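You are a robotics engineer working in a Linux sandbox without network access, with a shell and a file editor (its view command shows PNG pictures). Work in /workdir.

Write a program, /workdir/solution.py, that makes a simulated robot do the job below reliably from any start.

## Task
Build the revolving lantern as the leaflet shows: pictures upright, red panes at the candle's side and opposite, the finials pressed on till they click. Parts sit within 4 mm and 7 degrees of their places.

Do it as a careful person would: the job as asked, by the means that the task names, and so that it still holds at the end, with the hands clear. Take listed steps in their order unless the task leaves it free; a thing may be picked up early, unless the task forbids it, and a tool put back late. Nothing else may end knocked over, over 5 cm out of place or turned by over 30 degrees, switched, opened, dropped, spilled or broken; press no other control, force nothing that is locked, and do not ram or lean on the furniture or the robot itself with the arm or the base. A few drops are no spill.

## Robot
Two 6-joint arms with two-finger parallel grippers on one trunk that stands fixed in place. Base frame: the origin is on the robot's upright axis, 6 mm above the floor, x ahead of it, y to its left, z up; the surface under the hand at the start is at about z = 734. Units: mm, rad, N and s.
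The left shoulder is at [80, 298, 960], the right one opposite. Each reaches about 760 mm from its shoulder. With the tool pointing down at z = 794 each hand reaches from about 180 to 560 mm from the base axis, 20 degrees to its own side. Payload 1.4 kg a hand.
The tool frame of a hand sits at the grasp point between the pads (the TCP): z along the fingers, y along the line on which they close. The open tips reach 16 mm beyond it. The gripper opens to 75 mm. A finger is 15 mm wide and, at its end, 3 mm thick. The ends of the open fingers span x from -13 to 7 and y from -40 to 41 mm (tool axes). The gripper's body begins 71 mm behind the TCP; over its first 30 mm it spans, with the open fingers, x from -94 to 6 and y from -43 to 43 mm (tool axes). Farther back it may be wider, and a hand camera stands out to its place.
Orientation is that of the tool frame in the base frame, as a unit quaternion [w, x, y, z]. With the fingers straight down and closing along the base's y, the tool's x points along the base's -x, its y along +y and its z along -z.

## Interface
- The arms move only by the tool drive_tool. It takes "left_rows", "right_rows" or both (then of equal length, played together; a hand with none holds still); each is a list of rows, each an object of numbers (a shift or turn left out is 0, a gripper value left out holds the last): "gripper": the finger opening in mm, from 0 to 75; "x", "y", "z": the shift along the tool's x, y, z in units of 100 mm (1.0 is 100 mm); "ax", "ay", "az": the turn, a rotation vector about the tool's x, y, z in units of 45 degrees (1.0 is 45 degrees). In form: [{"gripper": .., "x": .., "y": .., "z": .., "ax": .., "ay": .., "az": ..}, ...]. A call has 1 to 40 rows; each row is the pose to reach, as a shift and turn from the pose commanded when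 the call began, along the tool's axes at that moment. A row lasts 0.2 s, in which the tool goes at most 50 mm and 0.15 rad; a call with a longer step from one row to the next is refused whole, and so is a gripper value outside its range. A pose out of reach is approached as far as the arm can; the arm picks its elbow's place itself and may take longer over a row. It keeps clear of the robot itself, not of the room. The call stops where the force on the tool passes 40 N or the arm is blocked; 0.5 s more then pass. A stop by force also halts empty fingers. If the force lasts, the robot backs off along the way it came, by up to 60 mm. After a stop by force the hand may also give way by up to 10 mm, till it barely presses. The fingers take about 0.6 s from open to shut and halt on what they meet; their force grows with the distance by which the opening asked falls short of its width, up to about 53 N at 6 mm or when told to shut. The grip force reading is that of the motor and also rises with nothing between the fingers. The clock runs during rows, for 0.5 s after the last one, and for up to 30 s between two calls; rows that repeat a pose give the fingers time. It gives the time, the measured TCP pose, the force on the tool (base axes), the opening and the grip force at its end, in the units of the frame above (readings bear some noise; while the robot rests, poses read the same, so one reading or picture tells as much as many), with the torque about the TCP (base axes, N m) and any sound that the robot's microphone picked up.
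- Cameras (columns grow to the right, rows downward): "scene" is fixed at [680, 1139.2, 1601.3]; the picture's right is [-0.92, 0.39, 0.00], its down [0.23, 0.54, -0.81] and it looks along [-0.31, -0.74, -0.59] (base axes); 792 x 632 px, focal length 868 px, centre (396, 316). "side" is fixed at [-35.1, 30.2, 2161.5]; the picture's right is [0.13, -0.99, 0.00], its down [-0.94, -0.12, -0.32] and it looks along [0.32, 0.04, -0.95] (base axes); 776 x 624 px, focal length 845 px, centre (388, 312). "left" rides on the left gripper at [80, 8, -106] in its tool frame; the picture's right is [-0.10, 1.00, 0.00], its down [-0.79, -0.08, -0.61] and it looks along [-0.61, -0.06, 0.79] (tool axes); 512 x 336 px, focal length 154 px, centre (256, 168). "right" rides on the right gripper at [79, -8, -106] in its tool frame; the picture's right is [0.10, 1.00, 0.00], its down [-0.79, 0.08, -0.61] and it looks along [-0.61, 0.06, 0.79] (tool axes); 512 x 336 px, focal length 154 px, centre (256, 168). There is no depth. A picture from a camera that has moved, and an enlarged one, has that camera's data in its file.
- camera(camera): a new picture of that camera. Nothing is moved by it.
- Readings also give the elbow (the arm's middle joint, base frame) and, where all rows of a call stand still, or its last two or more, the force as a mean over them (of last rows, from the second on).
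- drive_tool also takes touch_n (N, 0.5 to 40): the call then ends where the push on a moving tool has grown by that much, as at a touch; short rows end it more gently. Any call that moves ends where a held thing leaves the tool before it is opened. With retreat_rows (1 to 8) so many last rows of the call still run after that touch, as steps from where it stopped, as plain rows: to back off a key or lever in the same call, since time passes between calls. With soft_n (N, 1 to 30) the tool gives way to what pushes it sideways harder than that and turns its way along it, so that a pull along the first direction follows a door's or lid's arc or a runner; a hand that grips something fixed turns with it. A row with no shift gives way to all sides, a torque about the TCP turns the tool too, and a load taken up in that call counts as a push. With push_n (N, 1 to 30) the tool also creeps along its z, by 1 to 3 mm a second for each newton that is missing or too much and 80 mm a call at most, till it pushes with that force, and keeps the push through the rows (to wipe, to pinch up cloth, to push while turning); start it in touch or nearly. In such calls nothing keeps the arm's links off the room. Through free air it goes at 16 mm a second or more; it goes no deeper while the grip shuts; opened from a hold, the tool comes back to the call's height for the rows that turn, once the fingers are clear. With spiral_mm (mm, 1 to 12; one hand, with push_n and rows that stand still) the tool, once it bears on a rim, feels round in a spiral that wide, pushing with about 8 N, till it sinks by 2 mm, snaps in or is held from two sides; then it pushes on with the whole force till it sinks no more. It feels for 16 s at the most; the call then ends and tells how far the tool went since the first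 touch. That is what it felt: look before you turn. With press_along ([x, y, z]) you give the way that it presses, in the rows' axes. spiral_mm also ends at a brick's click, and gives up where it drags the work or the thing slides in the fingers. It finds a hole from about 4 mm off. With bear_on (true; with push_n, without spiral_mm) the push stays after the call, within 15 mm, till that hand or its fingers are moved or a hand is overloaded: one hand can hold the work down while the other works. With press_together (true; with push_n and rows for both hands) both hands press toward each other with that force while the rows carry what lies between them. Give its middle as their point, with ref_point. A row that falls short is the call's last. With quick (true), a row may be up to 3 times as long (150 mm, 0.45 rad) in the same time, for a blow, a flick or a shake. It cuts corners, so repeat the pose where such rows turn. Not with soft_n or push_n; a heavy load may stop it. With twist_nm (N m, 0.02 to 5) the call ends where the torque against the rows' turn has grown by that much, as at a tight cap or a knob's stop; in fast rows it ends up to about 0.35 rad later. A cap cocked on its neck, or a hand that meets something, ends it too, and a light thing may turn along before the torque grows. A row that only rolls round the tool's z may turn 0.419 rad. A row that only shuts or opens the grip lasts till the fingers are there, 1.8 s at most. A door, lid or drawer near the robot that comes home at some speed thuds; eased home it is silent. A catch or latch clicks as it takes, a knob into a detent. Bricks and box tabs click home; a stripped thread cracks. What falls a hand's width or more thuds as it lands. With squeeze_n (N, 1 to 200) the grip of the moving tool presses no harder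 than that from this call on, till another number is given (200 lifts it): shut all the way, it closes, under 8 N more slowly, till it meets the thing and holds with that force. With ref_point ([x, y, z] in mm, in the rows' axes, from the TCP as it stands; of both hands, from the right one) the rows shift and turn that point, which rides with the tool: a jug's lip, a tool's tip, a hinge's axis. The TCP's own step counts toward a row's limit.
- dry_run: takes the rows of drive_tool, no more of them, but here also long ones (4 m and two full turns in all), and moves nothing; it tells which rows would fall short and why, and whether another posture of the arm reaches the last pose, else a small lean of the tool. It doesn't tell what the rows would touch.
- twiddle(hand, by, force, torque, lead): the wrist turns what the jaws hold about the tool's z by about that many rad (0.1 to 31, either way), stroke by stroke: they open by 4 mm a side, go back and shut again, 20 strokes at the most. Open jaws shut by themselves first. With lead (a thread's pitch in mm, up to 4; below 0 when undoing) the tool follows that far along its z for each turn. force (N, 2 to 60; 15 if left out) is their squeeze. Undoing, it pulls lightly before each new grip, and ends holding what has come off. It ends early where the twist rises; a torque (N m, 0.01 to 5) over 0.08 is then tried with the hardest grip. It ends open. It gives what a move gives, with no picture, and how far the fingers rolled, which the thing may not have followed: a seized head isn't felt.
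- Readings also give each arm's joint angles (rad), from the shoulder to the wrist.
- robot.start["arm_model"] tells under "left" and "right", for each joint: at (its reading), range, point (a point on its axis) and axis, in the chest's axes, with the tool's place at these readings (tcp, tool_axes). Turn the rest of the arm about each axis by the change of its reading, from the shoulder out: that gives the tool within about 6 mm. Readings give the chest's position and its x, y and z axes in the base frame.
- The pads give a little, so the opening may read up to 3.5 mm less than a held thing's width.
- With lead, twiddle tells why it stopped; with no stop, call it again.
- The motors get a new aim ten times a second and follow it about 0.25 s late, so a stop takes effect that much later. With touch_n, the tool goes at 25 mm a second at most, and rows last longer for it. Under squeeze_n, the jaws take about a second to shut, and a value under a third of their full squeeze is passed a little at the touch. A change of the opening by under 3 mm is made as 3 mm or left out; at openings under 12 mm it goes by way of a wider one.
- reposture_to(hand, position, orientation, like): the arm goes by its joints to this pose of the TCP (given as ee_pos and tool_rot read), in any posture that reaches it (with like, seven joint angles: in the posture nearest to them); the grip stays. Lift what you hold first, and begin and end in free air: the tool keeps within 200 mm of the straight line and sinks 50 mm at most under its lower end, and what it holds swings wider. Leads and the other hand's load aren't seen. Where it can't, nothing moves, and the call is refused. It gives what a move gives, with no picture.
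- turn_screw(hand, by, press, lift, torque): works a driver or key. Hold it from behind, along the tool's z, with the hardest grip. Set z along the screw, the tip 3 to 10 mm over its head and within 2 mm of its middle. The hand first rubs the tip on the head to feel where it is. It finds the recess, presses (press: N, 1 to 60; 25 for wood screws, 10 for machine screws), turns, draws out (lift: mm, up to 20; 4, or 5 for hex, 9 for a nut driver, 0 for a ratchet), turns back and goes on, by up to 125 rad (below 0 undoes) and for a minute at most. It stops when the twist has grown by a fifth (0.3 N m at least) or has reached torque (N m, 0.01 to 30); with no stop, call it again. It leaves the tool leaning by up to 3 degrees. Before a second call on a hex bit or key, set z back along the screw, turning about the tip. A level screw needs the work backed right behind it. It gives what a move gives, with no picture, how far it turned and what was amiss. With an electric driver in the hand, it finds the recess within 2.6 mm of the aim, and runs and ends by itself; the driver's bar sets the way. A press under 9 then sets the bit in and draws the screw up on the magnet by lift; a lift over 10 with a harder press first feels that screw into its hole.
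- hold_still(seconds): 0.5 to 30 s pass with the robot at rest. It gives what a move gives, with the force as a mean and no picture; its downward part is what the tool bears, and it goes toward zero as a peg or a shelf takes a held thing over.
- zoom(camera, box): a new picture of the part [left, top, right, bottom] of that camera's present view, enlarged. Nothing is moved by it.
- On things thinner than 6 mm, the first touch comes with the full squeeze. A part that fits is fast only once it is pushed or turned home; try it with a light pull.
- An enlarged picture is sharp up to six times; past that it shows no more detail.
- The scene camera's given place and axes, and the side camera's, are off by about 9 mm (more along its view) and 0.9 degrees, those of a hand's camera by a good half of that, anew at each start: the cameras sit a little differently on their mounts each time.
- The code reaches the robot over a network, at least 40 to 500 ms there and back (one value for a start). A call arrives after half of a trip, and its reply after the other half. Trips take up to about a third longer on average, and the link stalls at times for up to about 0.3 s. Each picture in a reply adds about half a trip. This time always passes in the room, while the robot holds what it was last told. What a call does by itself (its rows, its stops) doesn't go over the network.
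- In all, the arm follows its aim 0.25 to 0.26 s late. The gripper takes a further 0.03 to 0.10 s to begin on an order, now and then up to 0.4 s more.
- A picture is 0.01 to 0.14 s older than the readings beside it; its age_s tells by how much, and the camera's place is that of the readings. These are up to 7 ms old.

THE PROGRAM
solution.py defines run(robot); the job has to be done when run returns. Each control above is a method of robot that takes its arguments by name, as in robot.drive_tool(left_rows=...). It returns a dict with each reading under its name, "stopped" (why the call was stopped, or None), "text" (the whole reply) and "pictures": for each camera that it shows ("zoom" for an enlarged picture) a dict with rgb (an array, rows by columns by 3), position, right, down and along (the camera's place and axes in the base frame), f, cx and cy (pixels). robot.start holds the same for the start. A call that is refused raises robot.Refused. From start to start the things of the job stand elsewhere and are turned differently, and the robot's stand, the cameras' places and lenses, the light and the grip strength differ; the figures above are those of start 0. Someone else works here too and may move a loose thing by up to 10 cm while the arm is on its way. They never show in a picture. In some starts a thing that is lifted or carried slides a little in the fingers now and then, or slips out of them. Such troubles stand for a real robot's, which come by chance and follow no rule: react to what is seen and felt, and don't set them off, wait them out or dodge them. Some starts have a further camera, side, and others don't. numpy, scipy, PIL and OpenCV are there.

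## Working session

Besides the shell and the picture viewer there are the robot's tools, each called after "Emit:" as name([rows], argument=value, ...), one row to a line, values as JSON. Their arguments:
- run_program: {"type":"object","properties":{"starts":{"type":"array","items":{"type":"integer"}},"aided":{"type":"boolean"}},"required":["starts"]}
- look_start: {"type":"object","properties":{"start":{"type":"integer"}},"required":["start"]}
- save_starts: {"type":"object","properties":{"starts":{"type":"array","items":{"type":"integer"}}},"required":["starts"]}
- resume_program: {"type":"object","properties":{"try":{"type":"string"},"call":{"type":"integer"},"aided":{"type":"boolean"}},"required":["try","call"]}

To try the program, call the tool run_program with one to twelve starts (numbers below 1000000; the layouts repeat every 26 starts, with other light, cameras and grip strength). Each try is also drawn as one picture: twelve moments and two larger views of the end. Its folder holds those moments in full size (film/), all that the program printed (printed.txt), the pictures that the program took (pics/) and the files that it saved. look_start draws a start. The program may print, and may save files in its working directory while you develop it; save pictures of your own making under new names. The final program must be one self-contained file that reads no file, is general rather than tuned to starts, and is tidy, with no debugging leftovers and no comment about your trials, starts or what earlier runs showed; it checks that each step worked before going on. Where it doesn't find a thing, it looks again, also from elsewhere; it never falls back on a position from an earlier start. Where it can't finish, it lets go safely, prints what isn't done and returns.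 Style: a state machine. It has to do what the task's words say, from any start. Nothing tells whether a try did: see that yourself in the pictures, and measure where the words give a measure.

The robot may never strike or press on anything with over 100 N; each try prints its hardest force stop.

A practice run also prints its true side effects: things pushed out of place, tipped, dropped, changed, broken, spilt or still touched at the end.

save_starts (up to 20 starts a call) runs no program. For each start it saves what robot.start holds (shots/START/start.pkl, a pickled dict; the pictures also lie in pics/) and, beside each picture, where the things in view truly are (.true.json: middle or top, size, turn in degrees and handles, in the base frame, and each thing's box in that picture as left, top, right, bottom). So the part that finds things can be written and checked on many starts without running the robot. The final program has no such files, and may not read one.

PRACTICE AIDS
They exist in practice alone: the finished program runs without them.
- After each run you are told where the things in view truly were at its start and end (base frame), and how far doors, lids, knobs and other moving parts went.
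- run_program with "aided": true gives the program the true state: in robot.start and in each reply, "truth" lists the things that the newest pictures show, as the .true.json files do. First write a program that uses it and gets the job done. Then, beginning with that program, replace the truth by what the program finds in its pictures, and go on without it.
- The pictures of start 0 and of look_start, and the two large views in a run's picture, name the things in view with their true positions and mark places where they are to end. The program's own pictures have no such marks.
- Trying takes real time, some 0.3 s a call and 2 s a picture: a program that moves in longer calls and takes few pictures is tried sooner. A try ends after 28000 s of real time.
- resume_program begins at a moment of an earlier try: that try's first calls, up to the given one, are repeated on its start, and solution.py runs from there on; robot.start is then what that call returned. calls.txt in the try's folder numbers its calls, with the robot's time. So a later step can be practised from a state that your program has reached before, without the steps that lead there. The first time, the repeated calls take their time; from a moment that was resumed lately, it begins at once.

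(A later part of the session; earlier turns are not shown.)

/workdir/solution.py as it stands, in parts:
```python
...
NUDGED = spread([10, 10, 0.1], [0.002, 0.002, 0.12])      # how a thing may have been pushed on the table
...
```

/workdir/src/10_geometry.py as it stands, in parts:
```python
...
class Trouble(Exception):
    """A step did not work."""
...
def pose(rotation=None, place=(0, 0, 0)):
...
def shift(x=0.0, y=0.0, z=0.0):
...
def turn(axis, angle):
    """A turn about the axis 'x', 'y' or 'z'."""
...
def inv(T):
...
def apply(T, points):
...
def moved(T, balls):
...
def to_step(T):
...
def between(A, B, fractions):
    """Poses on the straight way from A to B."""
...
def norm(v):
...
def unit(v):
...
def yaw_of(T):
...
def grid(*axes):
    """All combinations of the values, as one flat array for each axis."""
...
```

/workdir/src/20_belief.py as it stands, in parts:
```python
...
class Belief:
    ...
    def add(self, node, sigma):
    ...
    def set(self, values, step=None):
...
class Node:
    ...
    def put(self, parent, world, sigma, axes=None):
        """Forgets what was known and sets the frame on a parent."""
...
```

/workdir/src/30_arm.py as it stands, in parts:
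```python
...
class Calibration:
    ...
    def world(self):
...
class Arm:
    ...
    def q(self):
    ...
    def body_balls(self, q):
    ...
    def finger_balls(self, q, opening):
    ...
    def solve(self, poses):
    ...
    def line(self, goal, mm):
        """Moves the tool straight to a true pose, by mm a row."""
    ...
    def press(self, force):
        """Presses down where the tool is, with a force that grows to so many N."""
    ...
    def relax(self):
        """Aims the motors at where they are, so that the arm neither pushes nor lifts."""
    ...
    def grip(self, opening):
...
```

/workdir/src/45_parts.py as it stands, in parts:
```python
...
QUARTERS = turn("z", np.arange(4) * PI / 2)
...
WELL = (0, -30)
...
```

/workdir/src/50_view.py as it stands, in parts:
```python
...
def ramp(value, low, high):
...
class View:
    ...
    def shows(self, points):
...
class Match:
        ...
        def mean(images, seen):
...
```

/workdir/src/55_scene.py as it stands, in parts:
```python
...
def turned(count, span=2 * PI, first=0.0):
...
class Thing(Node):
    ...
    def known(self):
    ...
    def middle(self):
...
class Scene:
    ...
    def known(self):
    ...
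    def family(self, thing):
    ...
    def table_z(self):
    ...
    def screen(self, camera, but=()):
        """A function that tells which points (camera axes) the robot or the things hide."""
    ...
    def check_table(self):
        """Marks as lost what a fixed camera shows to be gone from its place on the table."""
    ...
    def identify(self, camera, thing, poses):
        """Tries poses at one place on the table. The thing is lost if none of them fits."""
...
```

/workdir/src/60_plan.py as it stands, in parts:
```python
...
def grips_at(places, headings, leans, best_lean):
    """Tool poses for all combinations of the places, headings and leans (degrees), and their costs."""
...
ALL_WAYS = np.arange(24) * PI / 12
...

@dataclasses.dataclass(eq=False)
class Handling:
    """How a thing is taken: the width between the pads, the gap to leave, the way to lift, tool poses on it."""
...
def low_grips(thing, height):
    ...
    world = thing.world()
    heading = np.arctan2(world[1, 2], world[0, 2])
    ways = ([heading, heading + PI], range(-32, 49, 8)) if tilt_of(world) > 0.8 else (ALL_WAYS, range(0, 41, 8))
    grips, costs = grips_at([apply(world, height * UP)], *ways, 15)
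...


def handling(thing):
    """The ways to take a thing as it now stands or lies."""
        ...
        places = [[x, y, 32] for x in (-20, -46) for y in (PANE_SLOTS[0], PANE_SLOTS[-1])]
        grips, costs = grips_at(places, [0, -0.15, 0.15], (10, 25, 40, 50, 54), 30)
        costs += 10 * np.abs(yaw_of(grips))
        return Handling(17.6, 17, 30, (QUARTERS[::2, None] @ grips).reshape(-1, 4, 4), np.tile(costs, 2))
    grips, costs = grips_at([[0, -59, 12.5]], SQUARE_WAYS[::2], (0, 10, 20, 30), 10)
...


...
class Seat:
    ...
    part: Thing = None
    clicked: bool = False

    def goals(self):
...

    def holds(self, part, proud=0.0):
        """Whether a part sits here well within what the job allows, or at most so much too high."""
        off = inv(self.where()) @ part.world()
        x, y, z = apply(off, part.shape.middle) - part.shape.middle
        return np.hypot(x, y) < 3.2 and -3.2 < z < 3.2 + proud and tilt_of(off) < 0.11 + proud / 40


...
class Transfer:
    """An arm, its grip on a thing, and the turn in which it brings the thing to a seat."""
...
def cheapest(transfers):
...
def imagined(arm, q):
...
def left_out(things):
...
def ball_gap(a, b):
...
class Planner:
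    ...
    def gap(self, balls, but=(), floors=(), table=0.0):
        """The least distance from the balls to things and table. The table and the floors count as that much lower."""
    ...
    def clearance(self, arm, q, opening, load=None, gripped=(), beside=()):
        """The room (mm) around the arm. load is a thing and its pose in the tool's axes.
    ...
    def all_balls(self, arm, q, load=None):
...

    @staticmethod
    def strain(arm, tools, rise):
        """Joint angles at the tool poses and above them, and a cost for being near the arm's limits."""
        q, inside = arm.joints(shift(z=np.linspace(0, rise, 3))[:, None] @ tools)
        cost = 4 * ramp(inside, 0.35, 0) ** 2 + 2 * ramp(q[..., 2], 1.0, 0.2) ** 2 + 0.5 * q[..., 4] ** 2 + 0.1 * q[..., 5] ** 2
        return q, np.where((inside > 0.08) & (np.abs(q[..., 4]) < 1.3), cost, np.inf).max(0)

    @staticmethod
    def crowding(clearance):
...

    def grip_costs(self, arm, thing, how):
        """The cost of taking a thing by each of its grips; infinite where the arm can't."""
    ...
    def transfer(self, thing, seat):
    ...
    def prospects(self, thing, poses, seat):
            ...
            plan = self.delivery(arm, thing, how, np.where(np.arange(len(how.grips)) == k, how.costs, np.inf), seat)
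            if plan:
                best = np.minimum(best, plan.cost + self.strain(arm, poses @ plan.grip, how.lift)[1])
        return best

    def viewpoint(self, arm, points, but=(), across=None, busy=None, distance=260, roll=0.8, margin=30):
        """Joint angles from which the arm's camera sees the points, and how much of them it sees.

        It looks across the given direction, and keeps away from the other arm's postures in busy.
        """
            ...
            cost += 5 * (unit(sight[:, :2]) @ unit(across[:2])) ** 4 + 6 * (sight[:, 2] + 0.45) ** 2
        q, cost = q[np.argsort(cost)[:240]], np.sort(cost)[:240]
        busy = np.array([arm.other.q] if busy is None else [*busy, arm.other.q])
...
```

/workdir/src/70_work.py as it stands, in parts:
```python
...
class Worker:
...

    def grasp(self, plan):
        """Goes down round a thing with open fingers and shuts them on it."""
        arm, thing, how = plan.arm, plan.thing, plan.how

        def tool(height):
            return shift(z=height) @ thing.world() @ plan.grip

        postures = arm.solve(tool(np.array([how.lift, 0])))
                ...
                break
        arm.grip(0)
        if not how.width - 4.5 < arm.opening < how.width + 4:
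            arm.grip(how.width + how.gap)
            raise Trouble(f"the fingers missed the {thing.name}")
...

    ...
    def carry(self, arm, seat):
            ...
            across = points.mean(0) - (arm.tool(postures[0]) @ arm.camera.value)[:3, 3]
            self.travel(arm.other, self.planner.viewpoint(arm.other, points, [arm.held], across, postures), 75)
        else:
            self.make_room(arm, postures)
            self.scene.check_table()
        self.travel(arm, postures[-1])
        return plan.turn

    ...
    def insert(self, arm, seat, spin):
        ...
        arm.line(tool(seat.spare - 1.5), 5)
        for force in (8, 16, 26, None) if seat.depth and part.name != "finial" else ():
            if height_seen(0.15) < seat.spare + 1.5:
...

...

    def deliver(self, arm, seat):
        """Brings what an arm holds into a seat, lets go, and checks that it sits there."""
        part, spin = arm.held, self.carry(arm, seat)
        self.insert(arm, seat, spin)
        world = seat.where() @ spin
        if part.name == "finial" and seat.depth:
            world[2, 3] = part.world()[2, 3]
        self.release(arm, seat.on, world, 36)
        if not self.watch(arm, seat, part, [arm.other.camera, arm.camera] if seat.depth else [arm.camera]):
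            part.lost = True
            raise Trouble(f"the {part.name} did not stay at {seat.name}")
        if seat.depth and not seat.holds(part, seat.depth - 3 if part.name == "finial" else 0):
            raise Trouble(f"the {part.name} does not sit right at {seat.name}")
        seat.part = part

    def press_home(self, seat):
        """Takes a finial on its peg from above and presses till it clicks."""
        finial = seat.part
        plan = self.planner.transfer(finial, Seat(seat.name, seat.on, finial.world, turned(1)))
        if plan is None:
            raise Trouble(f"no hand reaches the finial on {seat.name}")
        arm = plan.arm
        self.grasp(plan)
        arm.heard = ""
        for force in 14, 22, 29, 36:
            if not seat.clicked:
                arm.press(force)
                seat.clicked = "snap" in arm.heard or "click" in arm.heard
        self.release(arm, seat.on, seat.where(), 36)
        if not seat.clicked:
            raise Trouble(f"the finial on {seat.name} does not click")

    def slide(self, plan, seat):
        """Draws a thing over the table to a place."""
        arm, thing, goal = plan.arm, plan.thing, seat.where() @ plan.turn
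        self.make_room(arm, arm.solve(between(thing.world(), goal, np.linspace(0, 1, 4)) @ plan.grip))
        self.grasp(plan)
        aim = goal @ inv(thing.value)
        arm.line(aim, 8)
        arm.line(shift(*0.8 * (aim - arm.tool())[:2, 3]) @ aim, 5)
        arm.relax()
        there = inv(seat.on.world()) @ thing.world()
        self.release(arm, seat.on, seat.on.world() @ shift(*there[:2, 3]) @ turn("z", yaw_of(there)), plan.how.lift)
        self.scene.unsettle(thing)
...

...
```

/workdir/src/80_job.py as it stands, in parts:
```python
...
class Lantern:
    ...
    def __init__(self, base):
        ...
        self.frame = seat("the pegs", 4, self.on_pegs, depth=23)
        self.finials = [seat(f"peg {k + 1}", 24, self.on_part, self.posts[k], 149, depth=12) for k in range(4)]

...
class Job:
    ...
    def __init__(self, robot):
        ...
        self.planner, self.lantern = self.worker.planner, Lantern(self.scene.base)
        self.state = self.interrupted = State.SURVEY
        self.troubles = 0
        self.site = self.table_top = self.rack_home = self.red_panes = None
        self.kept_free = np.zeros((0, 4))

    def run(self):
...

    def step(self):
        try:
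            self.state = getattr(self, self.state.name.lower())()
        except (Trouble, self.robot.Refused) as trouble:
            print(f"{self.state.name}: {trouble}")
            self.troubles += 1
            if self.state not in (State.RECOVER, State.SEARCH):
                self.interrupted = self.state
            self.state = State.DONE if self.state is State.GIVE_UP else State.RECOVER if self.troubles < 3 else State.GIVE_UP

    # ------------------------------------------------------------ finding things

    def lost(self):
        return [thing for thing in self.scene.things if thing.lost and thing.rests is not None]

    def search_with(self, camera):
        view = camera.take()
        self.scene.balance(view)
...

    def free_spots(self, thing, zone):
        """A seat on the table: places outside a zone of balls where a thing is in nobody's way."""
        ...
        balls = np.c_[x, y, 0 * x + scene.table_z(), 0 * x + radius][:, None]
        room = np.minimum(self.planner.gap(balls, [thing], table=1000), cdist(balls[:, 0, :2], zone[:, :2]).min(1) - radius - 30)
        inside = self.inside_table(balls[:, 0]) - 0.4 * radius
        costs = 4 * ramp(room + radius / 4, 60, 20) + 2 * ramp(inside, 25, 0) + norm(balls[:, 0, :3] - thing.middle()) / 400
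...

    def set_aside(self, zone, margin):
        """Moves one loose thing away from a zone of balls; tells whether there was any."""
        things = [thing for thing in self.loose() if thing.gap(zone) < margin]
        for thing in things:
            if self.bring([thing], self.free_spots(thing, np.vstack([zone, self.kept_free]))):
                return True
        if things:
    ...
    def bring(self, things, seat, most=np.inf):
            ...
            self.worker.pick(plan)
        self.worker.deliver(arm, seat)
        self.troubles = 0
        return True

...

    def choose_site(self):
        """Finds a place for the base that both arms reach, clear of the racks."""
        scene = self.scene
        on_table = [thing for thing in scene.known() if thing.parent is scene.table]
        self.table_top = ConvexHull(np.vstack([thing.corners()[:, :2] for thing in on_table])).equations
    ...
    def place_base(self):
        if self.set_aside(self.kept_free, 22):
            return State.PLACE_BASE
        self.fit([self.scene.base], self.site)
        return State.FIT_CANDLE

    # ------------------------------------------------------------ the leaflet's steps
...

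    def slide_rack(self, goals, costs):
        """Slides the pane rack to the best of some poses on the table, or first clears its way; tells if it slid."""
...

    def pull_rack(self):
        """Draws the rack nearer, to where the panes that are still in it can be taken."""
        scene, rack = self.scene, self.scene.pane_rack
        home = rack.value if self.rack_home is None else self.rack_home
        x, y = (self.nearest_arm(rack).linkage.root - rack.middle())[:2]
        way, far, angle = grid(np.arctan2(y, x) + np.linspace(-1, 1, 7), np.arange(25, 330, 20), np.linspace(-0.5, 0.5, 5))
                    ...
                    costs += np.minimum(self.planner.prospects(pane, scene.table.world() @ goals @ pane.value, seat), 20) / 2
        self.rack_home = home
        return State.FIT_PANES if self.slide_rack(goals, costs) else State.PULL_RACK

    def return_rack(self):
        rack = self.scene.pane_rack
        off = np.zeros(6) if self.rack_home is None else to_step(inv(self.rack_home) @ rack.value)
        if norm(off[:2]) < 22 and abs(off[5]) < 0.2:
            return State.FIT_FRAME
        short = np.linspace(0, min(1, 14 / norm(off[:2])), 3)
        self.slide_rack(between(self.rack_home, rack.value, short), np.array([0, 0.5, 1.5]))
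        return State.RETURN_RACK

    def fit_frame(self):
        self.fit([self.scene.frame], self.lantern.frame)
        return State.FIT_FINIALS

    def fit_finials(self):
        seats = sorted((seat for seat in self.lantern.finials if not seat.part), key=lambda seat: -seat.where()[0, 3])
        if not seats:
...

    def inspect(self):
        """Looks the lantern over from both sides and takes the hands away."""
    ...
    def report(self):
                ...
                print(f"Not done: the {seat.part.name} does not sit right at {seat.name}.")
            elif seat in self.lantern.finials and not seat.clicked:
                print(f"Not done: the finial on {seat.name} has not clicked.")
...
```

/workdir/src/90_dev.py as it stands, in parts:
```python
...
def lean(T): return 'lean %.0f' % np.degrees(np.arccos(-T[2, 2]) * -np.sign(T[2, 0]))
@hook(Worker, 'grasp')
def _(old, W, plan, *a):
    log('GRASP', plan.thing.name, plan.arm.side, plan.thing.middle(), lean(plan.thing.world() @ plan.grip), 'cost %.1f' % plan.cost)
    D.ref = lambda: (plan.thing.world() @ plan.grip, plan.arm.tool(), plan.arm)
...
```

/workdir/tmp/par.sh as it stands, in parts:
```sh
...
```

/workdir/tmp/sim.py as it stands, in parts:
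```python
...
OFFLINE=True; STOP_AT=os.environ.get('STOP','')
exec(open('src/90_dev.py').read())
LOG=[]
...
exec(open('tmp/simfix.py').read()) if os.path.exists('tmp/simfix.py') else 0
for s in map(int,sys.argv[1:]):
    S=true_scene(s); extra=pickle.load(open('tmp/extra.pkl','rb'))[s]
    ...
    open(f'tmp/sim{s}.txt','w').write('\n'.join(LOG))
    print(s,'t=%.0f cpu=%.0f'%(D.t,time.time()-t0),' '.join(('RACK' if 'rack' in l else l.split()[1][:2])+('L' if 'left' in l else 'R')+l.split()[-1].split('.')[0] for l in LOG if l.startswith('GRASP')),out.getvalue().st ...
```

```bash
cd /workdir && python3 - <<'EOF'
p='src/60_plan.py'; s=open(p).read()
a=s.index('        q, cost = q[np.argsort(cost)[:240]]')
s=s[:a]+'''        busy, best = np.array([arm.other.q] if busy is None else [*busy, arm.other.q]), (np.inf, None)
        others = [self.all_balls(arm.other, at) + [0, 0, 0, 20] for at in busy] + [np.c_[points, np.full(len(points), 30)]]
        for batch in np.split(np.argsort(cost)[:1500], 15):
            if cost[batch[0]] > best[0] - 1:
                break
            balls = self.all_balls(arm, q[batch])
            room = np.min([ball_gap(balls, other) for other in others] + [self.clearance(arm, q[batch], 75)], 0)
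            for k in batch[room > margin][:25]:
                with imagined(arm, q[k]), imagined(arm.other, busy[0]):
                    seen = apply(inv(arm.camera.world()), points)
                    hidden = ~whole.shows(seen) | self.scene.screen(arm.camera, but)(seen)
                best = min(best, (cost[k] + 8 * hidden.mean(), k))
        if best[1] is None:
            raise Trouble(f"the {arm.side} camera has no place to look from")
        return q[best[1]]
'''
s=s.replace('sees the points, and how much of them it sees.','sees the points.')
s=s.replace('''@dataclasses.dataclass(eq=False)
class Seat:''','''def hooking(thing):
    """The ways to put shut fingertips into the base's well, or behind the edge of an outer pane in the rack."""
    if thing.name == "base":
        grips, costs = grips_at([[*WELL, 11]], ALL_WAYS, (15, 25, 35), 25)
    else:
        grips, costs = grips_at([[-37, -32, 42]], [0.3, 0.45, 0.6, 0.75], (45, 53, 60), 50)
        mirror = np.diag([1, -1, 1, 1])
        grips = (QUARTERS[::2, None] @ np.vstack([grips, mirror @ grips @ mirror])).reshape(-1, 4, 4)
    return Handling(0, 0, 25, grips @ shift(z=-16), np.resize(costs, len(grips)))


@dataclasses.dataclass(eq=False)
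class Seat:''')
s=s.replace('''[0, -0.15, 0.15], (10, 25, 40, 50, 54), 30)
        costs += 10 * np.abs(yaw_of(grips))
''','''[0], (10, 25, 40, 50, 54), 30)
''')
open(p,'w').write(s)

p='src/70_work.py'; s=open(p).read()
s=s.replace('''    def grasp(self, plan):
        """Goes down round a thing with open fingers and shuts them on it."""
''','''    def approach(self, plan):
        """Brings the fingers over a thing, looks at it, and goes down to the grip."""
''').replace('''                break
        arm.grip(0)
        if not how''','''                break

    def grasp(self, plan):
        arm, thing, how = plan.arm, plan.thing, plan.how
        self.approach(plan)
        arm.grip(0)
        if not how''')
a=s.index('    def deliver('); b=s.index('    def slide(')
s=s[:a]+'''    def deliver(self, arm, seat):
        """Brings what an arm holds into a seat and lets go."""
        spin = self.carry(arm, seat)
        self.insert(arm, seat, spin)
        self.leave(arm, seat, spin)

    def leave(self, arm, seat, spin):
        """Lets go of a part in its seat and checks that it sits there. A snap fit held from above is pressed home first."""
        part = arm.held
        if seat.unsnapped and arm.tool()[2, 2] < -0.83:
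            arm.heard = ""
            for force in 14, 22, 29, 36:
                if seat.unsnapped:
                    arm.press(force)
                    seat.unsnapped = "snap" not in arm.heard and "click" not in arm.heard
        self.release(arm, seat.on, shift(z=2 * seat.unsnapped) @ seat.where() @ spin, 36)
        if not self.watch(arm, seat, part, [arm.other.camera, arm.camera] if seat.depth else [arm.camera]):
            part.lost = True
            raise Trouble(f"the {part.name} did not stay at {seat.name}")
        if seat.depth and not seat.holds(part):
            raise Trouble(f"the {part.name} does not sit right at {seat.name}")
        seat.part = part

    def press_home(self, seat):
        """Takes a finial that rests on its peg from above, and presses it home."""
        plan = self.planner.transfer(seat.part, Seat(seat.name, seat.on, seat.part.world, turned(1)))
        if plan is None:
            raise Trouble(f"no hand reaches the finial on {seat.name}")
        self.grasp(plan)
        self.leave(plan.arm, seat, pose())
        if seat.unsnapped:
            raise Trouble(f"the finial on {seat.name} does not click")

    def drag(self, plan, way):
        """Hooks a thing that is too far to take, and draws it nearer by the vector way."""
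        arm, thing = plan.arm, plan.thing
        self.approach(plan)
        arm.line(shift(*way) @ arm.tool(), 6)
        arm.relax()
        arm.line(shift(*-4 * unit(way)) @ arm.tool() @ shift(z=-45), 8)
        thing.put(self.scene.table, shift(*0.6 * way) @ thing.world(), NUDGED)
        if not self.scene.identify(arm.camera, thing, thing.world() @ turn("z", [0, -0.25, 0.25])):
            raise Trouble(f"the {thing.name} is not where it was drawn to")

'''+s[b:]
s=s.replace('if seat.depth and part.name != "finial" else ()','if seat.depth and not seat.unsnapped else ()')
open(p,'w').write(s)
p='src/60_plan.py'; s=open(p).read()
s=s.replace("    clicked: bool = False\n","    unsnapped: bool = False     # a snap fit that has yet to click\n")
s=s.replace('''    def holds(self, part, proud=0.0):
        """Whether a part sits here well within what the job allows, or at most so much too high."""
        off = inv(self.where()) @ part.world()
''','''    def holds(self, part):
        """Whether a part sits here well within what the job allows, or ready to be snapped on."""
        off, proud = inv(self.where()) @ part.world(), 5 * self.unsnapped
''')
s=s.replace("(ALL_WAYS, range(0, 41, 8))","(ALL_WAYS, range(0, most, 8))").replace('''    heading = np.arctan2(world[1, 2], world[0, 2])
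    ways''','''    heading, most = np.arctan2(world[1, 2], world[0, 2]), 25 if isinstance(thing.parent, Thing) else 49
    ways''')
open(p,'w').write(s)

p='src/80_job.py'; s=open(p).read()
s=s.replace("149, depth=12) for k","149, depth=12, unsnapped=True)\n                        for k")
s=s.replace("elif seat in self.lantern.finials and not seat.clicked:","elif seat.unsnapped:")
a=s.index('    def fit_finials('); b=s.index('    def inspect(')
s=s[:a]+'''    def pegs(self):
        """The finials' seats, the two near ones first."""
        return sorted(self.lantern.finials, key=lambda seat: seat.where()[0, 3])

    def fit_finials(self):
        seats = [seat for seat in self.pegs() if not seat.part]
        if not seats:
            return State.INSPECT
        self.fit(self.scene.finials, *seats)
        return State.PRESS_FINIAL

    def press_finial(self):
        """A finial taken from its side is pressed with a new grip.

        The hands reach the near pegs badly with the first grip, so a finial on a far peg moves on to them.
        """
        near = [seat for seat in self.pegs()[:2] if not seat.part]
        for seat in self.pegs():
            if seat.part and seat.unsnapped:
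                if near and seat in self.pegs()[2:]:
                    finial, seat.part = seat.part, None
                    self.fit([finial], *near)
                else:
                    self.worker.press_home(seat)
                return State.PRESS_FINIAL
        return State.FIT_FINIALS

'''+s[b:]
s=s.replace('''        self.fit([self.scene.base], self.site)
        return State.FIT_CANDLE
''','''        if self.bring([self.scene.base], self.site):
            return State.FIT_CANDLE
        self.draw_nearer(self.scene.base)
        return State.PLACE_BASE
''')
s=s.replace('''    def choose_site(''','''    def draw_nearer(self, thing):
        """Hooks the base or the pane rack and draws it a little toward an arm, or first clears its way."""
        arm, how = self.nearest_arm(thing), hooking(thing)
        costs = self.planner.grip_costs(arm, thing, how)
        way = 60 * unit((arm.linkage.root - thing.middle()) * [1, 1, 0])
        if not np.isfinite(costs.min()) or self.drags == 5:
            raise Trouble(f"the {thing.name} is out of reach")
        if not self.set_aside(moved(shift(*0.7 * way) @ thing.world(), thing.shape.balls), 5):
            self.drags += 1
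            self.worker.drag(Transfer(costs.min(), arm, thing, how, how.grips[costs.argmin()], pose()), way)

    def choose_site(''').replace("self.troubles = 0\n        self.site","self.troubles = self.drags = 0\n        self.site")
a=s.index('    def slide_rack('); b=s.index('    def pull_rack(')
s=s[:a]+'''    def plan_slide(self, goals, costs):
        """The best way to slide the pane rack to one of some poses on the table, once loose things are cleared."""
        scene, rack = self.scene, self.scene.pane_rack
        goals, costs = goals[np.argsort(costs)[:160]], np.sort(costs)[:160]
        ways = scene.table.world() @ np.array([between(rack.value, goal, np.linspace(0.2, 1, 7)) for goal in goals])
        zones = moved(ways, RACK_RIM).reshape(len(goals), -1, 4)
        costs += self.planner.crowding(self.planner.gap(zones, scene.family(rack) + self.loose(), table=1000))
        costs += 2 * sum(thing.gap(zones) < 8 for thing in self.loose())
        with left_out(self.loose()):
            return self.planner.transfer(rack, Seat("the rack's place", scene.table, scene.table.world, goals, costs))

    def slide_rack(self, plan):
        """Slides the pane rack, or first clears its way; tells whether it slid."""
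        way = between(plan.thing.world(), self.scene.table.world() @ plan.turn, np.linspace(0, 1, 12))
        hand = self.planner.all_balls(plan.arm, plan.arm.solve(way @ plan.grip)).reshape(-1, 4)
        hand = hand[hand[:, 2] - hand[:, 3] < self.scene.table_z() + 30]
        if self.set_aside(np.vstack([moved(way[1:], RACK_RIM).reshape(-1, 4), hand]), 6):
            return False
        self.worker.slide(plan, way)
        return True

'''+s[b:]
s=s.replace('''        self.rack_home = home
        return State.FIT_PANES if self.slide_rack(goals, costs) else State.PULL_RACK
''','''        plan = self.plan_slide(goals, costs)
        if plan is None:
            self.draw_nearer(rack)
        return State.FIT_PANES if plan is None or self.slide_rack(plan) else State.PULL_RACK
''').replace('''        home = rack.value if self.rack_home is None else self.rack_home
''','''        if self.rack_home is None:
            self.rack_home = rack.value
''')
a=s.index('    def return_rack('); b=s.index('    def fit_frame(')
s=s[:a]+'''    def return_rack(self):
        """Slides the rack back to where it stood, or as near to that as the arm reaches."""
        rack = self.scene.pane_rack
        off = np.zeros(6) if self.rack_home is None else to_step(inv(self.rack_home) @ rack.value)
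        if norm(off[:2]) < (42 if self.rack_returned else 25) and abs(off[5]) < (0.44 if self.rack_returned else 0.25):
            return State.FIT_FRAME
        way, far, angle = grid(ALL_WAYS[::3], [4, 18, 32], [0, -0.17, 0.17, -0.34, 0.34])
        plan = self.plan_slide(self.rack_home @ shift(far * np.cos(way), far * np.sin(way)) @ turn("z", angle),
                               (far / 18) ** 2 + (angle / 0.2) ** 2)
        if plan is None:
            raise Trouble("the pane rack can't be slid back")
        self.rack_returned = self.slide_rack(plan)
        return State.RETURN_RACK

'''+s[b:]
s=s.replace("        self.kept_free = np.zeros((0, 4))\n","        self.kept_free, self.rack_returned = np.zeros((0, 4)), False\n")
open(p,'w').write(s)
p='src/70_work.py'; s=open(p).read()
s=s.replace('''    def slide(self, plan, seat):
        """Draws a thing over the table to a place."""
        arm, thing, goal = plan.arm, plan.thing, seat.where() @ plan.turn
        self.make_room(arm, arm.solve(between(thing.world(), goal, np.linspace(0, 1, 4)) @ plan.grip))
        self.grasp(plan)
        aim = goal @ inv(thing.value)
''','''    def slide(self, plan, way):
        """Grips a thing and slides it over the table, through the poses of a straight way."""
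        arm, thing, table = plan.arm, plan.thing, self.scene.table
        self.make_room(arm, arm.solve(way @ plan.grip))
        self.grasp(plan)
        aim = way[-1] @ inv(thing.value)
''').replace("inv(seat.on.world()) @ thing.world()","inv(table.world()) @ thing.world()").replace("self.release(arm, seat.on, seat.on.world() @ shift(*there","self.release(arm, table, table.world() @ shift(*there")
open(p,'w').write(s)
p='src/90_dev.py'; s=open(p).read()
s=s.replace("@hook(Worker, 'grasp')","@hook(Worker, 'approach')").replace("log('GRASP', plan.thing.name,","log('GRASP', plan.thing.name if plan.how.width else 'HOOK',"); open(p,'w').write(s)
p='tmp/sim.py'; s=open(p).read()
s=s.replace("out.getvalue().strip().split('\\n')[-1][:80]","'FAIL' if 'Not done' in out.getvalue() else '',set(l[8:] for l in LOG if l.startswith('TROUBLE')) or ''").replace("' '.join(l.split()[1][:2]","' '.join(l.split()[1][:2]").replace("if l.startswith('GRASP'))","if l.startswith('GRASP') and (l.split()[1] in ('finial','HOOK','top') or 'rack' in l or float(l.split()[-1])>3))")
open(p,'w').write(s)
EOF
timeout 570 bash tmp/par.sh tmp/sim.py 0 25
```

```text
(no output)
```

```bash
cd /workdir && pkill -f tmp/sim.py; cat tmp/o1.txt tmp/o2.txt | cut -c1-230
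```

```text
0 t=811 cpu=31 toL0 fiL2 fiR0 fiR3 fiR1 fiR0 fiR4 fiR3 fiR0 FAIL {'no finial can be brought to peg 2', 'the right arm has no free way'}
1 t=957 cpu=26 fiL0 fiL0 fiR2 RACKL2 RACKL0 toL0 fiL1 fiL0 fiR1 fiL0 fiL3 fiR0 fiR8 fiL3 fiL0  
2 t=957 cpu=40 fiL0 poL3 paL3 toL1 RACKL1 RACKL0 toL0 fiR0 fiL0 fiL2 fiL0 fiL2 fiL0 fiR7 fiR1 fiR0 fiR0  {'the left arm has no free way', 'no finial can be brought to peg 1'}
3 t=912 cpu=31 fiL1 RACKL2 RACKL0 toL0 fiR0 fiL0 fiL0 fiL0 fiR3 fiR0 fiR8 fiR1 fiL0  
4 t=879 cpu=31 paL3 toL2 RACKL2 RACKL0 toL0 fiR0 fiL0 fiR1 fiL0 fiR1 fiR0 fiR2 fiL0 fiL0  
5 t=333 cpu=23  FAIL {'the pane rack is out of reach'}
6 t=330 cpu=26  FAIL {'the pane rack is out of reach'}
7 t=778 cpu=35 fiL0 paL4 RACKL2 RACKL0 toL0 fiR1 fiR0 fiR3 fiL0 fiL0 FAIL {'no finial can be brought to peg 1'}
8 t=842 cpu=36 fiL0 RACKL2 RACKL0 toL0 fiL1 fiL0 fiL1 fiR0 fiL8 fiR1 fiR0 FAIL {'no finial can be brought to peg 3'}
9 t=1001 cpu=29 fiR0 fiL1 fiL2 vaR4 RACKL2 RACKL0 toL0 fiL0 fiL1 fiL0 fiR4 fiR3 fiR0 fiR0 fiL1 fiL0 fiL0  {'no finial can be brought to peg 1'}
10 t=853 cpu=31 fiL0 fiL1 paL3 RACKL1 RACKL0 toL0 fiR1 fiL0 fiR1 fiR0 fiL2 fiR0 fiR0 FAIL {'no finial can be brought to peg 3'}
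11 t=812 cpu=25 fiL1 RACKL3 RACKL0 toL0 fiR1 fiR0 fiR1 fiR0 fiL2 fiL0 FAIL {'no finial can be brought to peg 1'}
12 t=790 cpu=25 toL0 fiR0 fiL0 fiR1 fiR0 fiR1 fiR0 fiR2 fiL0  
13 t=933 cpu=36 RACKL2 RACKL0 toL0 fiR1 fiR0 fiR1 fiR0 fiR1 fiR0 fiL9 fiL1 fiL1 fiL1 fiL1 fiL0  {'no finial can be brought to peg 2'}
14 t=721 cpu=28 RACKL2 RACKL0 toL0 fiR0 fiL0 fiR1 fiR0 FAIL {'no finial can be brought to peg 1'}
15 t=910 cpu=30 fiR1 paL3 RACKL1 RACKL0 toL0 fiR1 fiR0 fiL2 fiR0 fiR1 fiR0 fiR4 fiL1 fiL0  
```

```bash
cd /workdir && python3 - <<'EOF'
p='tmp/sim.py'; s=open(p).read()
a=s.index('for s in map')
s=s[:a]+'''Job.lost=lambda j:[]
@hook(Job,'step')
def _(old,job):
    D.job=job; D.steps+=1
    if job.state.name not in D.saved and not os.environ.get('FROM'):
        D.saved.add(job.state.name); P(open(f'tmp/ck/{D.s}_{job.state.name}','wb')).dump(job)
    if D.steps>70: log('TROUBLE LOOP',job.state.name); job.state=State.DONE
    else: old(job)
def load(s,state): D.job=U(open(f'tmp/ck/{s}_{state}','rb')).load(); return D.job
def fresh(s):
    S=true_scene(s); extra=pickle.load(open('tmp/extra.pkl','rb'))[s]
    if extra['leaflet'] is not None: S.leaflet.put(S.table,shift(z=S.table_z())@extra['leaflet'],np.zeros(6))
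    for f in S.finials:
        for T in extra['finials']+[shift(x,-250)@f.rests[s%12+1] for x in (300,370,420)]:
            T=shift(*T[:2,3],S.table_z())@turn('z',yaw_of(T))@f.rests[int(T[2,2]<.5)]@shift(z=12*(T[2,2]<.5))
            if f.lost and min(norm(g.middle()-apply(T,f.shape.middle)) for g in S.known())>30: f.put(S.table,T,np.zeros(6))
    S0=globals()['Scene']; globals()['Scene']=lambda r:S; job=Job(Proxy()); globals()['Scene']=S0
    for o in S.arms+S.fixed+[a.camera for a in S.arms]:
        o.robot=job.robot
        if hasattr(o,'whole'): o.whole.rgb=o.whole.light=None
    return job
D.robot=Kin(None)
for s in map(int,sys.argv[1:]):
    job=load(s,os.environ['FROM']) if os.environ.get('FROM') else fresh(s)
    D.n=D.t=D.steps=0; LOG.clear(); t0=time.time(); D.s=s; D.saved=set(); out=io.StringIO()
    with contextlib.redirect_stdout(out): job.run()
    open(f'tmp/sim{s}.txt','w').write('\\n'.join(LOG))
    print(s,'t=%.0f cpu=%.0f'%(D.t,time.time()-t0),' '.join(('RACK' if 'rack' in l else l.split()[1][:2])+('L' if 'left' in l else 'R')+l.split()[-1].split('.')[0] for l in LOG if l.startswith('GRASP') and (l.split()[1] in ('finial','HOOK','top') or 'rack' in l or float(l.split()[-1])>3)),'FAIL' if 'Not done' in out.getvalue() else '',set(l[8:] for l in LOG if l.startswith('TROUBLE')) or '',flush=True)
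'''
open(p,'w').write(s)
EOF
mkdir -p tmp/ck; export OMP_NUM_THREADS=1; (timeout 250 python3 tmp/sim.py 0 5 8 & timeout 250 python3 tmp/sim.py 16 10; wait) | cut -c1-250; sed -n '/FIT_FINIALS/,$p' tmp/sim0.txt | grep "GRASP\|INSERT\|TROUB" | cut -c1-140
```

```text
0 t=811 cpu=32 toL0 fiL2 fiR0 fiR3 fiR1 fiR0 fiR4 fiR3 fiR0 FAIL {'no finial can be brought to peg 2', 'the right arm has no free way'}
16 t=1052 cpu=36 toL0 fiR1 fiL0 fiL1 fiL0 fiR0 fiR0 fiR3 fiR2 fiR2 fiR2 fiR2 fiR2 fiR2 fiR2 fiR2 fiR2 fiR2 fiR2 fiR2 fiR2  {'LOOP RECOVER', 'no finial can be brought to peg 3'}
5 t=333 cpu=24  FAIL {'the pane rack is out of reach'}
10 t=848 cpu=30 fiL0 fiL1 paL3 RACKL1 RACKL0 toL0 fiR1 fiL0 fiR0 fiL0 fiL2 fiR0 fiR0 FAIL {'no finial can be brought to peg 3'}
8 t=842 cpu=36 fiL0 RACKL2 RACKL0 toL0 fiL1 fiL0 fiL1 fiR0 fiL8 fiR1 fiR0 FAIL {'no finial can be brought to peg 3'}
GRASP finial left [443.  62. 743.] lean 48 cost 2.1
INSERT finial peg 3 [304.   6. 889.] lean -40 q [-1.27  0.34  1.59  1.17 -0.7   1.62]
GRASP finial right [304.   6. 904.] lean 16 cost 0.2
GRASP finial right [290.  78. 743.] lean -16 cost 3.8
INSERT finial a free spot [280.4 129.9 742.5] lean -16 q [ 1.26  1.09  0.81  1.28  0.28 -1.4 ]
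GRASP finial right [292. 124. 743.] lean 24 cost 1.6
INSERT finial peg 4 [ 304. -106.  889.] lean -64 q [ 0.07  0.12  2.21  0.66 -1.12  1.72]
GRASP finial right [ 304. -106.  904.] lean 16 cost 0.3
GRASP finial right [ 417.4 -182.   743.8] lean 40 cost 4.1
INSERT finial a free spot [279.6 118.2 743.4] lean 40 q [ 0.95  1.06  0.85  1.36 -0.69 -1.78]
GRASP finial right [268.  124.  743.8] lean 0 cost 3.1
TROUBLE the right arm has no free way
INSERT finial peg 1 [ 416. -106.  889.] lean 88 q [ 0.08  0.34  2.26 -0.94 -1.23 -0.09]
GRASP finial right [ 416. -106.  904.] lean 16 cost 0.2
TROUBLE no finial can be brought to peg 2
TROUBLE no finial can be brought to peg 2
TROUBLE no finial can be brought to peg 2
```

```bash
cd /workdir && cat > tmp/t5.py <<'EOF'
import sys; sys.argv=sys.argv[:1]; exec(open('tmp/sim.py').read())
job=load(0,'FIT_FINIALS'); S=job.scene; L=job.lantern; f=S.finials[0]
f.put(S.table,shift(300,-300,S.table_z())@f.rests[1],np.zeros(6)); how=handling(f)
G=f.world()@how.grips; ln=np.degrees(np.arccos(-G[:,2,2])*-np.sign(G[:,2,0])); ml=np.degrees(np.arccos(-how.grips[:,2,2])*-np.sign(how.grips[:,2,0]))
ks=[k for k in np.argsort(ml) if abs(ml[k])<70]; print([(round(ln[k]),round(ml[k])) for k in ks])
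for site in (320,0),(360,0),(390,30),(360,-50),(350,60):
    S.base.value=shift(*site); out=[]
    for seat in job.pegs():
        for g,s2 in zip(S.finials[1:],[s for s in L.finials if s is not seat]): g.put(S.base,s2.where(),np.zeros(6))
        r=[cheapest(job.planner.delivery(a,f,how,np.where(np.arange(len(G))==k,0,np.inf),seat) for a in S.arms) for k in ks]
        out.append(' '.join('%s%.1f'%(p.arm.side[0],p.cost) if p else '----' for p in r))
    print(site,' | '.join(out))
job=load(5,'PULL_RACK'); S=job.scene; r=S.pane_rack; how=hooking(r); arm=S.arms[0]
q,c=job.planner.strain(arm,r.world()@how.grips,how.lift); ok=np.flatnonzero(np.isfinite(c)); print(ok,c[ok])
for t in S.family(r): print(t.name,t.gap(arm.finger_balls(q[0,ok],0)),t.gap(arm.body_balls(q[0,ok])))
EOF
python3 tmp/t5.py
```

```text
[(24, -64), (32, -56), (40, -48), (48, -40), (-32, 56), (-24, 64)]
(320, 0) l1.5 l1.0 l0.9 l0.8 r0.3 l0.6 | r1.5 r1.0 r0.9 r0.8 l0.3 r0.6 | l1.1 l0.9 l0.8 l0.7 l0.4 l0.4 | r1.1 r0.9 r0.8 r0.7 r0.4 r0.4
(360, 0) l1.6 l0.9 r0.8 r0.7 r0.3 r0.4 | r1.6 r0.9 l0.8 l0.7 l0.3 l0.4 | l1.1 l0.9 l0.8 l0.7 l0.3 l0.4 | r1.1 r0.9 r0.8 r0.7 r0.3 r0.4
(390, 30) r1.1 l0.9 l0.8 l0.7 r0.3 r0.4 | l1.1 r1.0 l0.9 l0.8 l0.4 l0.4 | l1.2 l1.0 l0.8 l0.7 l0.3 l0.4 | r1.1 r1.0 r0.8 r0.8 r0.3 r0.4
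(360, -50) l1.6 l1.0 r0.8 r0.7 r0.4 r0.4 | r1.0 r0.9 r0.8 r0.7 l0.3 l0.4 | l1.1 l1.0 l0.9 l0.8 l0.4 l0.4 | r1.0 r0.9 r0.8 r0.7 r0.3 r0.4
(350, 60) l1.0 l0.8 l0.8 l0.7 r0.3 r0.4 | r1.7 r1.0 r0.9 r0.7 r0.4 r0.4 | l1.0 l0.9 l0.7 l0.6 l0.3 l0.4 | r1.2 r1.0 r0.9 r0.8 r0.4 r0.4
[ 0  1  2  3  4  5  6  7  8  9 10 11 44 45 46 47] [1.3 1.  1.  0.5 0.5 0.6 0.3 0.4 0.4 0.2 0.3 0.3 4.6 1.1 0.8 0.7]
pane rack [ 8.7  8.   7.5  9.1  8.4  7.9  9.5  8.9  8.3 10.   9.3  8.8  8.3 10.   9.3  8.8] [83.6 80.8 78.4 81.9 78.7 75.9 80.7 77.  73.9 80.  76.  72.6 73.9 80.  76.  72.6]
pane [ -5.7  -4.1  -1.1  -7.6  -5.6  -5.   -9.   -8.8  -8.7 -10.  -10.3 -10.2  -8.7 -10.  -10.3 -10.2] [ 9.9 15.4 23.9 10.2 14.1 21.9 10.6 14.  21.   7.2 10.9 17.7 21.   7.2 10.9 17.7]
pane [-6.4 -3.6  5.3 -6.4 -1.8  7.2 -6.3  0.3  7.3 -5.7  2.5  7.5  7.3 -5.7  2.5  7.5] [17.  25.5 33.5 18.8 27.7 35.3 20.6 29.9 37.2 22.1 31.8 38.9 37.2 22.1 31.8 38.9]
pane [29.9 34.1 38.  29.7 35.7 41.2 29.6 37.3 44.5 29.7 39.1 46.1 44.5 29.7 39.1 46.1] [31.2 39.4 47.1 36.  44.3 53.2 39.2 49.3 59.2 42.8 54.2 64.9 59.2 42.8 54.2 64.9]
pane [64.  68.3 72.2 63.5 69.9 75.6 63.4 71.6 79.  63.5 73.5 82.  79.  63.5 73.5 82. ] [59.9 66.4 73.6 63.4 72.2 81.  67.3 78.1 88.2 71.5 84.  95.1 88.2 71.5 84.  95.1]
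```

```bash
cd /workdir && python3 - <<'EOF'
p='src/60_plan.py'; s=open(p).read()
a=s.index('def hooking('); b=s.index('@dataclasses.dataclass(eq=False)\nclass Seat')
s=s[:a]+'''def hooking(thing):
    """The ways to put shut fingertips into the base's well, or one finger behind an outer pane in the rack."""
    if thing.name == "base":
        grips, costs = grips_at([[*WELL, 11]], ALL_WAYS, (15, 25, 35), 25)
        return Handling(0, 0, 25, grips @ shift(z=-16), costs)
    grips, costs = grips_at([[-39, -35, 42]], [0.15, 0.3, 0.45, 0.6, 0.75], (48, 54, 60), 54)
    costs += 3 * (grips[:, 1, 2] / grips[:, 0, 2]) ** 2
    grips, mirror = grips @ shift(0, -16, -16), np.diag([1, -1, 1, 1])
    grips = QUARTERS[::2, None] @ np.vstack([grips, mirror @ grips @ mirror])
    return Handling(0, 32, 25, grips.reshape(-1, 4, 4), np.tile(costs, 4))


'''+s[b:]
s=s.replace('''+ 0.1 * q[..., 5] ** 2
''','''+ 0.1 * q[..., 5] ** 2
        cost += 6 * ramp(tools[..., 2, 2], -0.55, 0)
''')
s=s.replace('''            if plan:
                best = np.minimum(best, plan.cost + self.strain(arm, poses @ plan.grip, how.lift)[1])
''','''            if plan:
                q, cost = self.strain(arm, poses @ plan.grip, how.lift)
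                better = np.flatnonzero(plan.cost + cost < best)
                if len(better) and thing.parent is self.scene.table:
                    with left_out([thing]):
                        cost[better] += self.crowding(self.clearance(arm, q[0, better], how.width + how.gap) - 2)
                best = np.minimum(best, plan.cost + cost)
''')
open(p,'w').write(s)
p='src/80_job.py'; s=open(p).read()
a=s.index('    def pegs('); b=s.index('    def inspect(')
s=s[:a]+'''    def fit_finials(self):
        seats = sorted((seat for seat in self.lantern.finials if not seat.part), key=lambda seat: -seat.where()[0, 3])
        if not seats:
            return State.INSPECT
        self.fit(self.scene.finials, *seats)
        return State.PRESS_FINIAL

    def press_finial(self):
        """A finial that lay on its side needs a new grip to be pressed home."""
        for seat in self.lantern.finials:
            if seat.part and seat.unsnapped:
                self.worker.press_home(seat)
        return State.FIT_FINIALS

'''+s[b:]
s=s.replace('''    def set_aside(self, zone, margin):
        """Moves one loose thing away from a zone of balls; tells whether there was any."""
        things = [thing for thing in self.loose() if thing.gap(zone) < margin]
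        for thing in things:
            if self.bring([thing], self.free_spots(thing, np.vstack([zone, self.kept_free]))):
''','''    def set_aside(self, zone, margin):
        """Moves one loose thing away from a zone of balls, or from the lantern; tells whether there was any."""
        things = [thing for thing in self.loose() if thing.gap(zone) < margin]
        for thing in things + [thing for thing in self.loose() if thing.gap(self.kept_free) < self.berth(thing)]:
            if self.bring([thing], self.free_spots(thing, zone)):
''')
s=s.replace('''    def free_spots(''','''    @staticmethod
    def berth(thing):
        """How far from the lantern a thing must lie for a hand to get at it when its turn comes."""
        return 70 if thing.name == "finial" else 18

    def free_spots(''')
s=s.replace('''        room = np.minimum(self.planner.gap(balls, [thing], table=1000), cdist(balls[:, 0, :2], zone[:, :2]).min(1) - radius - 30)
''','''        apart = [(cdist(balls[:, 0, :2], area[:, :2]) - area[:, 3]).min(1) - radius for area in (zone, self.kept_free)]
        room = np.min([self.planner.gap(balls, [thing], table=1000), apart[0], apart[1] + 10 - self.berth(thing)], 0)
''')
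s=s.replace("self.set_aside(self.kept_free, 22)","self.set_aside(self.kept_free, 18)")
s=s.replace('''        self.worker.deliver(arm, seat)
        self.troubles = 0
''','''        self.worker.deliver(arm, seat)
''')
a=s.index('    def step('); b=s.index('    # ------------------------------------------------------------ finding')
s=s[:a]+'''    def step(self):
        """Runs one state. After trouble it is run again, by way of RECOVER and SEARCH."""
        state = self.state
        try:
            self.state = getattr(self, state.name.lower())()
        except (Trouble, self.robot.Refused) as trouble:
            print(f"{state.name}: {trouble}")
            self.troubles += 1
            self.state = State.RECOVER
        else:
            if state not in (State.RECOVER, State.SEARCH):
                self.troubles, self.due = 0, self.state
        self.steps += 1
        if self.state is not State.DONE and (self.troubles > 5 or self.steps > 250):
            self.state = State.GIVE_UP

'''+s[b:]
s=s.replace("self.interrupted","self.due").replace("self.troubles = self.drags = 0","self.steps = self.troubles = self.drags = 0")
s=s.replace('''        self.due = State.CHOOSE_SITE
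        return State.SEARCH
''','''        return State.CHOOSE_SITE
''').replace('''clear of the racks."""
''','''clear of the racks."""
        self.search()
''')
open(p,'w').write(s)
EOF
timeout 575 bash tmp/par.sh tmp/sim.py 0 25 || (pkill -f tmp/sim.py; cat tmp/o1.txt tmp/o2.txt | cut -c1-230)
```

```text
0 t=956 cpu=27 fiL0 fiL0 fiL2 fiR4 toL0 fiL1 fiR0 fiL1 fiR0 fiL1 fiL0 fiL4 fiR0  
1 t=974 cpu=35 fiL0 fiL1 fiR2 fiL1 RACKL2 RACKL0 toL0 fiR1 fiR0 fiL1 fiL0 fiL1 fiR0 fiL1 fiL0  {'the right arm has no free way'}
2 t=1019 cpu=34 fiL0 fiL1 fiL2 paL3 toL0 RACKL1 RACKL0 toL0 fiL2 fiR0 fiR4 fiL0 fiL3 fiL1 fiL0 fiL3 fiR1 fiL0  
3 t=858 cpu=39 fiL1 fiL4 fiL1 RACKL2 RACKL0 toL0 fiR1 fiR0 fiL1 fiL0 fiL2 fiR0 FAIL {'no finial can be brought to peg 4'}
4 t=903 cpu=32 fiR1 paL3 toL2 RACKL2 RACKL0 toL0 fiR1 fiR0 fiR3 fiR0 fiR2 fiL0 fiR3 fiR1 fiL0  
5 t=1060 cpu=45 fiR0 fiL1 fiL1 toL2 HOL3 paL3 toL4 HOL2 paL3 RACKL2 RACKL2 toL0 fiR1 fiR0 fiL1 fiL0 fiL4 fiL1 fiL0 fiR2 fiR1 fiL0  
6 t=952 cpu=47 fiR0 toL1 HOL2 HOL2 RACKL3 RACKL2 toL0 fiR1 fiR0 fiR1 fiL0 fiR1 fiL0 fiR2 fiL1 fiL0  {'the right arm has no free way'}
7 t=924 cpu=46 fiR1 fiR1 fiL2 paL4 RACKL2 RACKL0 toL0 fiR4 fiR0 fiR4 fiL1 fiL0 fiR4 fiR1 fiR0 FAIL {'the right arm has no free way', 'no finial can be brought to peg 4'}
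8 t=973 cpu=37 fiL1 fiL1 fiL1 fiR0 poR3 RACKL2 RACKL0 toL0 fiL1 fiR0 fiL1 fiL0 fiL4 fiR0 fiR4 fiL1 fiL0  
9 t=976 cpu=33 fiL0 fiL1 fiL2 fiL2 vaR4 RACKL2 RACKL0 toL0 fiR0 fiL1 fiL0 fiL1 fiR0 fiL3 fiR1 fiR0  
10 t=848 cpu=35 fiL0 fiR1 fiL1 paL3 RACKL1 RACKL0 toL0 fiR2 fiR0 fiL1 fiL0 fiL3 fiL1 fiL0 FAIL {'no finial can be brought to peg 4'}
11 t=999 cpu=43 fiL1 fiR2 RACKL3 RACKL0 toL0 fiR1 fiR0 fiL2 fiL0 fiL3 fiL0 fiL3 fiR1 fiL0  {'the left arm has no free way'}
12 t=837 cpu=27 fiL0 toL0 fiR1 fiR0 fiR1 fiL0 fiR1 fiL0 fiL4 fiL1 fiR0  
13 t=901 cpu=33 fiR1 fiL1 RACKL2 RACKL0 toL0 fiR1 fiR0 fiL1 fiL0 fiL1 fiR0 fiR3 fiR0  {'the left arm has no free way'}
14 t=913 cpu=28 fiR4 RACKL2 RACKL0 toL0 fiR1 fiR0 fiR3 fiL0 fiR2 fiL0 fiR3 fiL1 fiR0  
15 t=929 cpu=31 fiL1 fiL2 paL3 RACKL1 RACKL0 toL0 fiL2 fiR0 fiR4 fiL0 fiR3 fiR0 fiL3 fiR1 fiR0  {'the right arm has no free way'}
16 t=836 cpu=34 fiR0 toL0 fiR1 fiR0 fiL1 fiL0 fiR3 fiR0 fiR1 fiL0  
17 t=1072 cpu=66 fiR0 HOL7 toL1 HOL4 HOL3 toL2 HOL3 HOL2 RACKL2 RACKL11 toL0 fiR1 fiR0 fiR1 fiL0 fiR2 fiL1 fiL0 fiR2 fiL1 fiR0  {'the left arm has no free way'}
18 t=809 cpu=35 fiL2 fiL1 fiL2 poR3 toL0 fiL1 fiR0 fiL1 fiL0 fiL2 fiR0 FAIL {'no finial can be brought to peg 1', 'the left arm has no free way'}
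19 t=1038 cpu=36 fiR0 fiL1 fiR1 RACKL3 RACKL0 toL0 fiR3 fiR0 fiL3 fiL1 fiL0 fiR2 fiL1 fiR0 fiR3 fiR1 fiR0  {'the left arm has no free way'}
20 t=1007 cpu=34 fiR0 fiL0 fiR1 HOL2 RACKL3 RACKL1 toL0 fiR1 fiR0 fiR3 fiR0 fiL3 fiL1 fiL0 fiR3 fiL1 fiR0  {'the left arm has no free way'}
21 t=869 cpu=28 fiL0 RACKL1 RACKL0 toL0 fiL1 fiL0 fiR1 fiR0 fiR1 fiR0 fiR3 fiR1 fiR0  
22 t=912 cpu=33 fiL1 fiL0 fiL0 RACKL1 RACKL0 toL0 fiL0 fiL3 fiL0 fiR4 fiR0 fiL4 fiL1 fiR0  
23 t=923 cpu=37 fiL1 fiR2 fiR2 paL3 RACKL2 RACKL0 toL0 fiR1 fiR0 fiL1 fiL0 fiR1 fiL0 fiL4 fiR0  {'the left arm has no free way'}
24 t=961 cpu=42 fiR0 toL4 toR3 HOL2 RACKL3 RACKL1 toR0 fiR1 fiR0 fiR1 fiL0 fiR2 fiL0 fiR4 fiR0  
25 t=1044 cpu=50 fiR1 HOL0 HOL4 toL0 HOL3 paL4 HOL2 paL4 RACKL3 RACKL4 toL0 fiR1 fiR0 fiL4 fiL0 fiL1 fiR0 fiR4 fiR1 fiL0  
```

```bash
cd /workdir && python3 - <<'EOF'
p='src/70_work.py'; s=open(p).read()
s=s.replace('''            self.travel(arm.other, self.planner.viewpoint(arm.other, points, [arm.held], across, postures), 75)
        else:
            self.make_room(arm, postures)
            self.scene.check_table()
        self.travel(arm, postures[-1])
''','''            lookout = self.planner.viewpoint(arm.other, points, [arm.held], across, postures)
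            self.travel(arm.other, lookout, 75)
            self.travel(arm, postures[-1])
            if norm(arm.other.q - lookout) > 0.1:
                self.travel(arm.other, lookout)
        else:
            self.make_room(arm, postures)
            self.scene.check_table()
        if norm(arm.q - postures[-1]) > 0.1:
            self.travel(arm, postures[-1])
''')
open(p,'w').write(s)
EOF
cat > tmp/t5.py <<'EOF'
import sys; sys.argv=sys.argv[:1]; exec(open('tmp/sim.py').read())
for s in 3,7,10,18:
  job=load(s,'GIVE_UP'); S=job.scene
  for f in job.unused(S.finials):
    how=handling(f); print(s,f.middle(),f.lost,np.degrees(yaw_of(f.world())).round(),'site',S.base.middle()[:2],sorted((round(t.gap(moved(f.world(),f.shape.balls))),t.name) for t in S.known() if t is not f)[:2])
    for a in S.arms:
        q,c=job.planner.strain(a,f.world()@how.grips,how.lift); ok=np.isfinite(c)
        if ok.any(): print('  ',a.side,c[ok],job.planner.clearance(a,q[:,ok],38,gripped=[f]).min(0))
EOF
python3 tmp/t5.py; ./build.py dev
```

```text
3 [568.  28. 744.] False 162.0 site [350.   0.] [(61, 'leaflet'), (64, 'post rack')]
   left [0.8 0.  0.  0. ] [ -6.2  -6.8 -10.4 -13.5]
   right [3.1 0.8] [-10.4 -13.5]
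7 [544.    4.  752.8] False 160.0 site [350. -10.] [(46, 'post rack'), (106, 'base')]
   left [0.6 0.  0.  0. ] [-20.3 -23.  -23.  -21.6]
   right [1.1 0.5 0.3] [-23.  -23.  -21.6]
10 [556.   16.  755.8] False -29.0 site [340.  20.] [(69, 'post rack'), (72, 'leaflet')]
   left [0.6 0.  0.  0. ] [  1.2   0.2  -5.4 -12.5]
   right [1.8 2.9] [-12.5 -14.9]
18 [781.8 -69.1 742.8] False 142.0 site [340.   0.] [(53, 'post rack'), (132, 'leaflet')]
2372 lines
```

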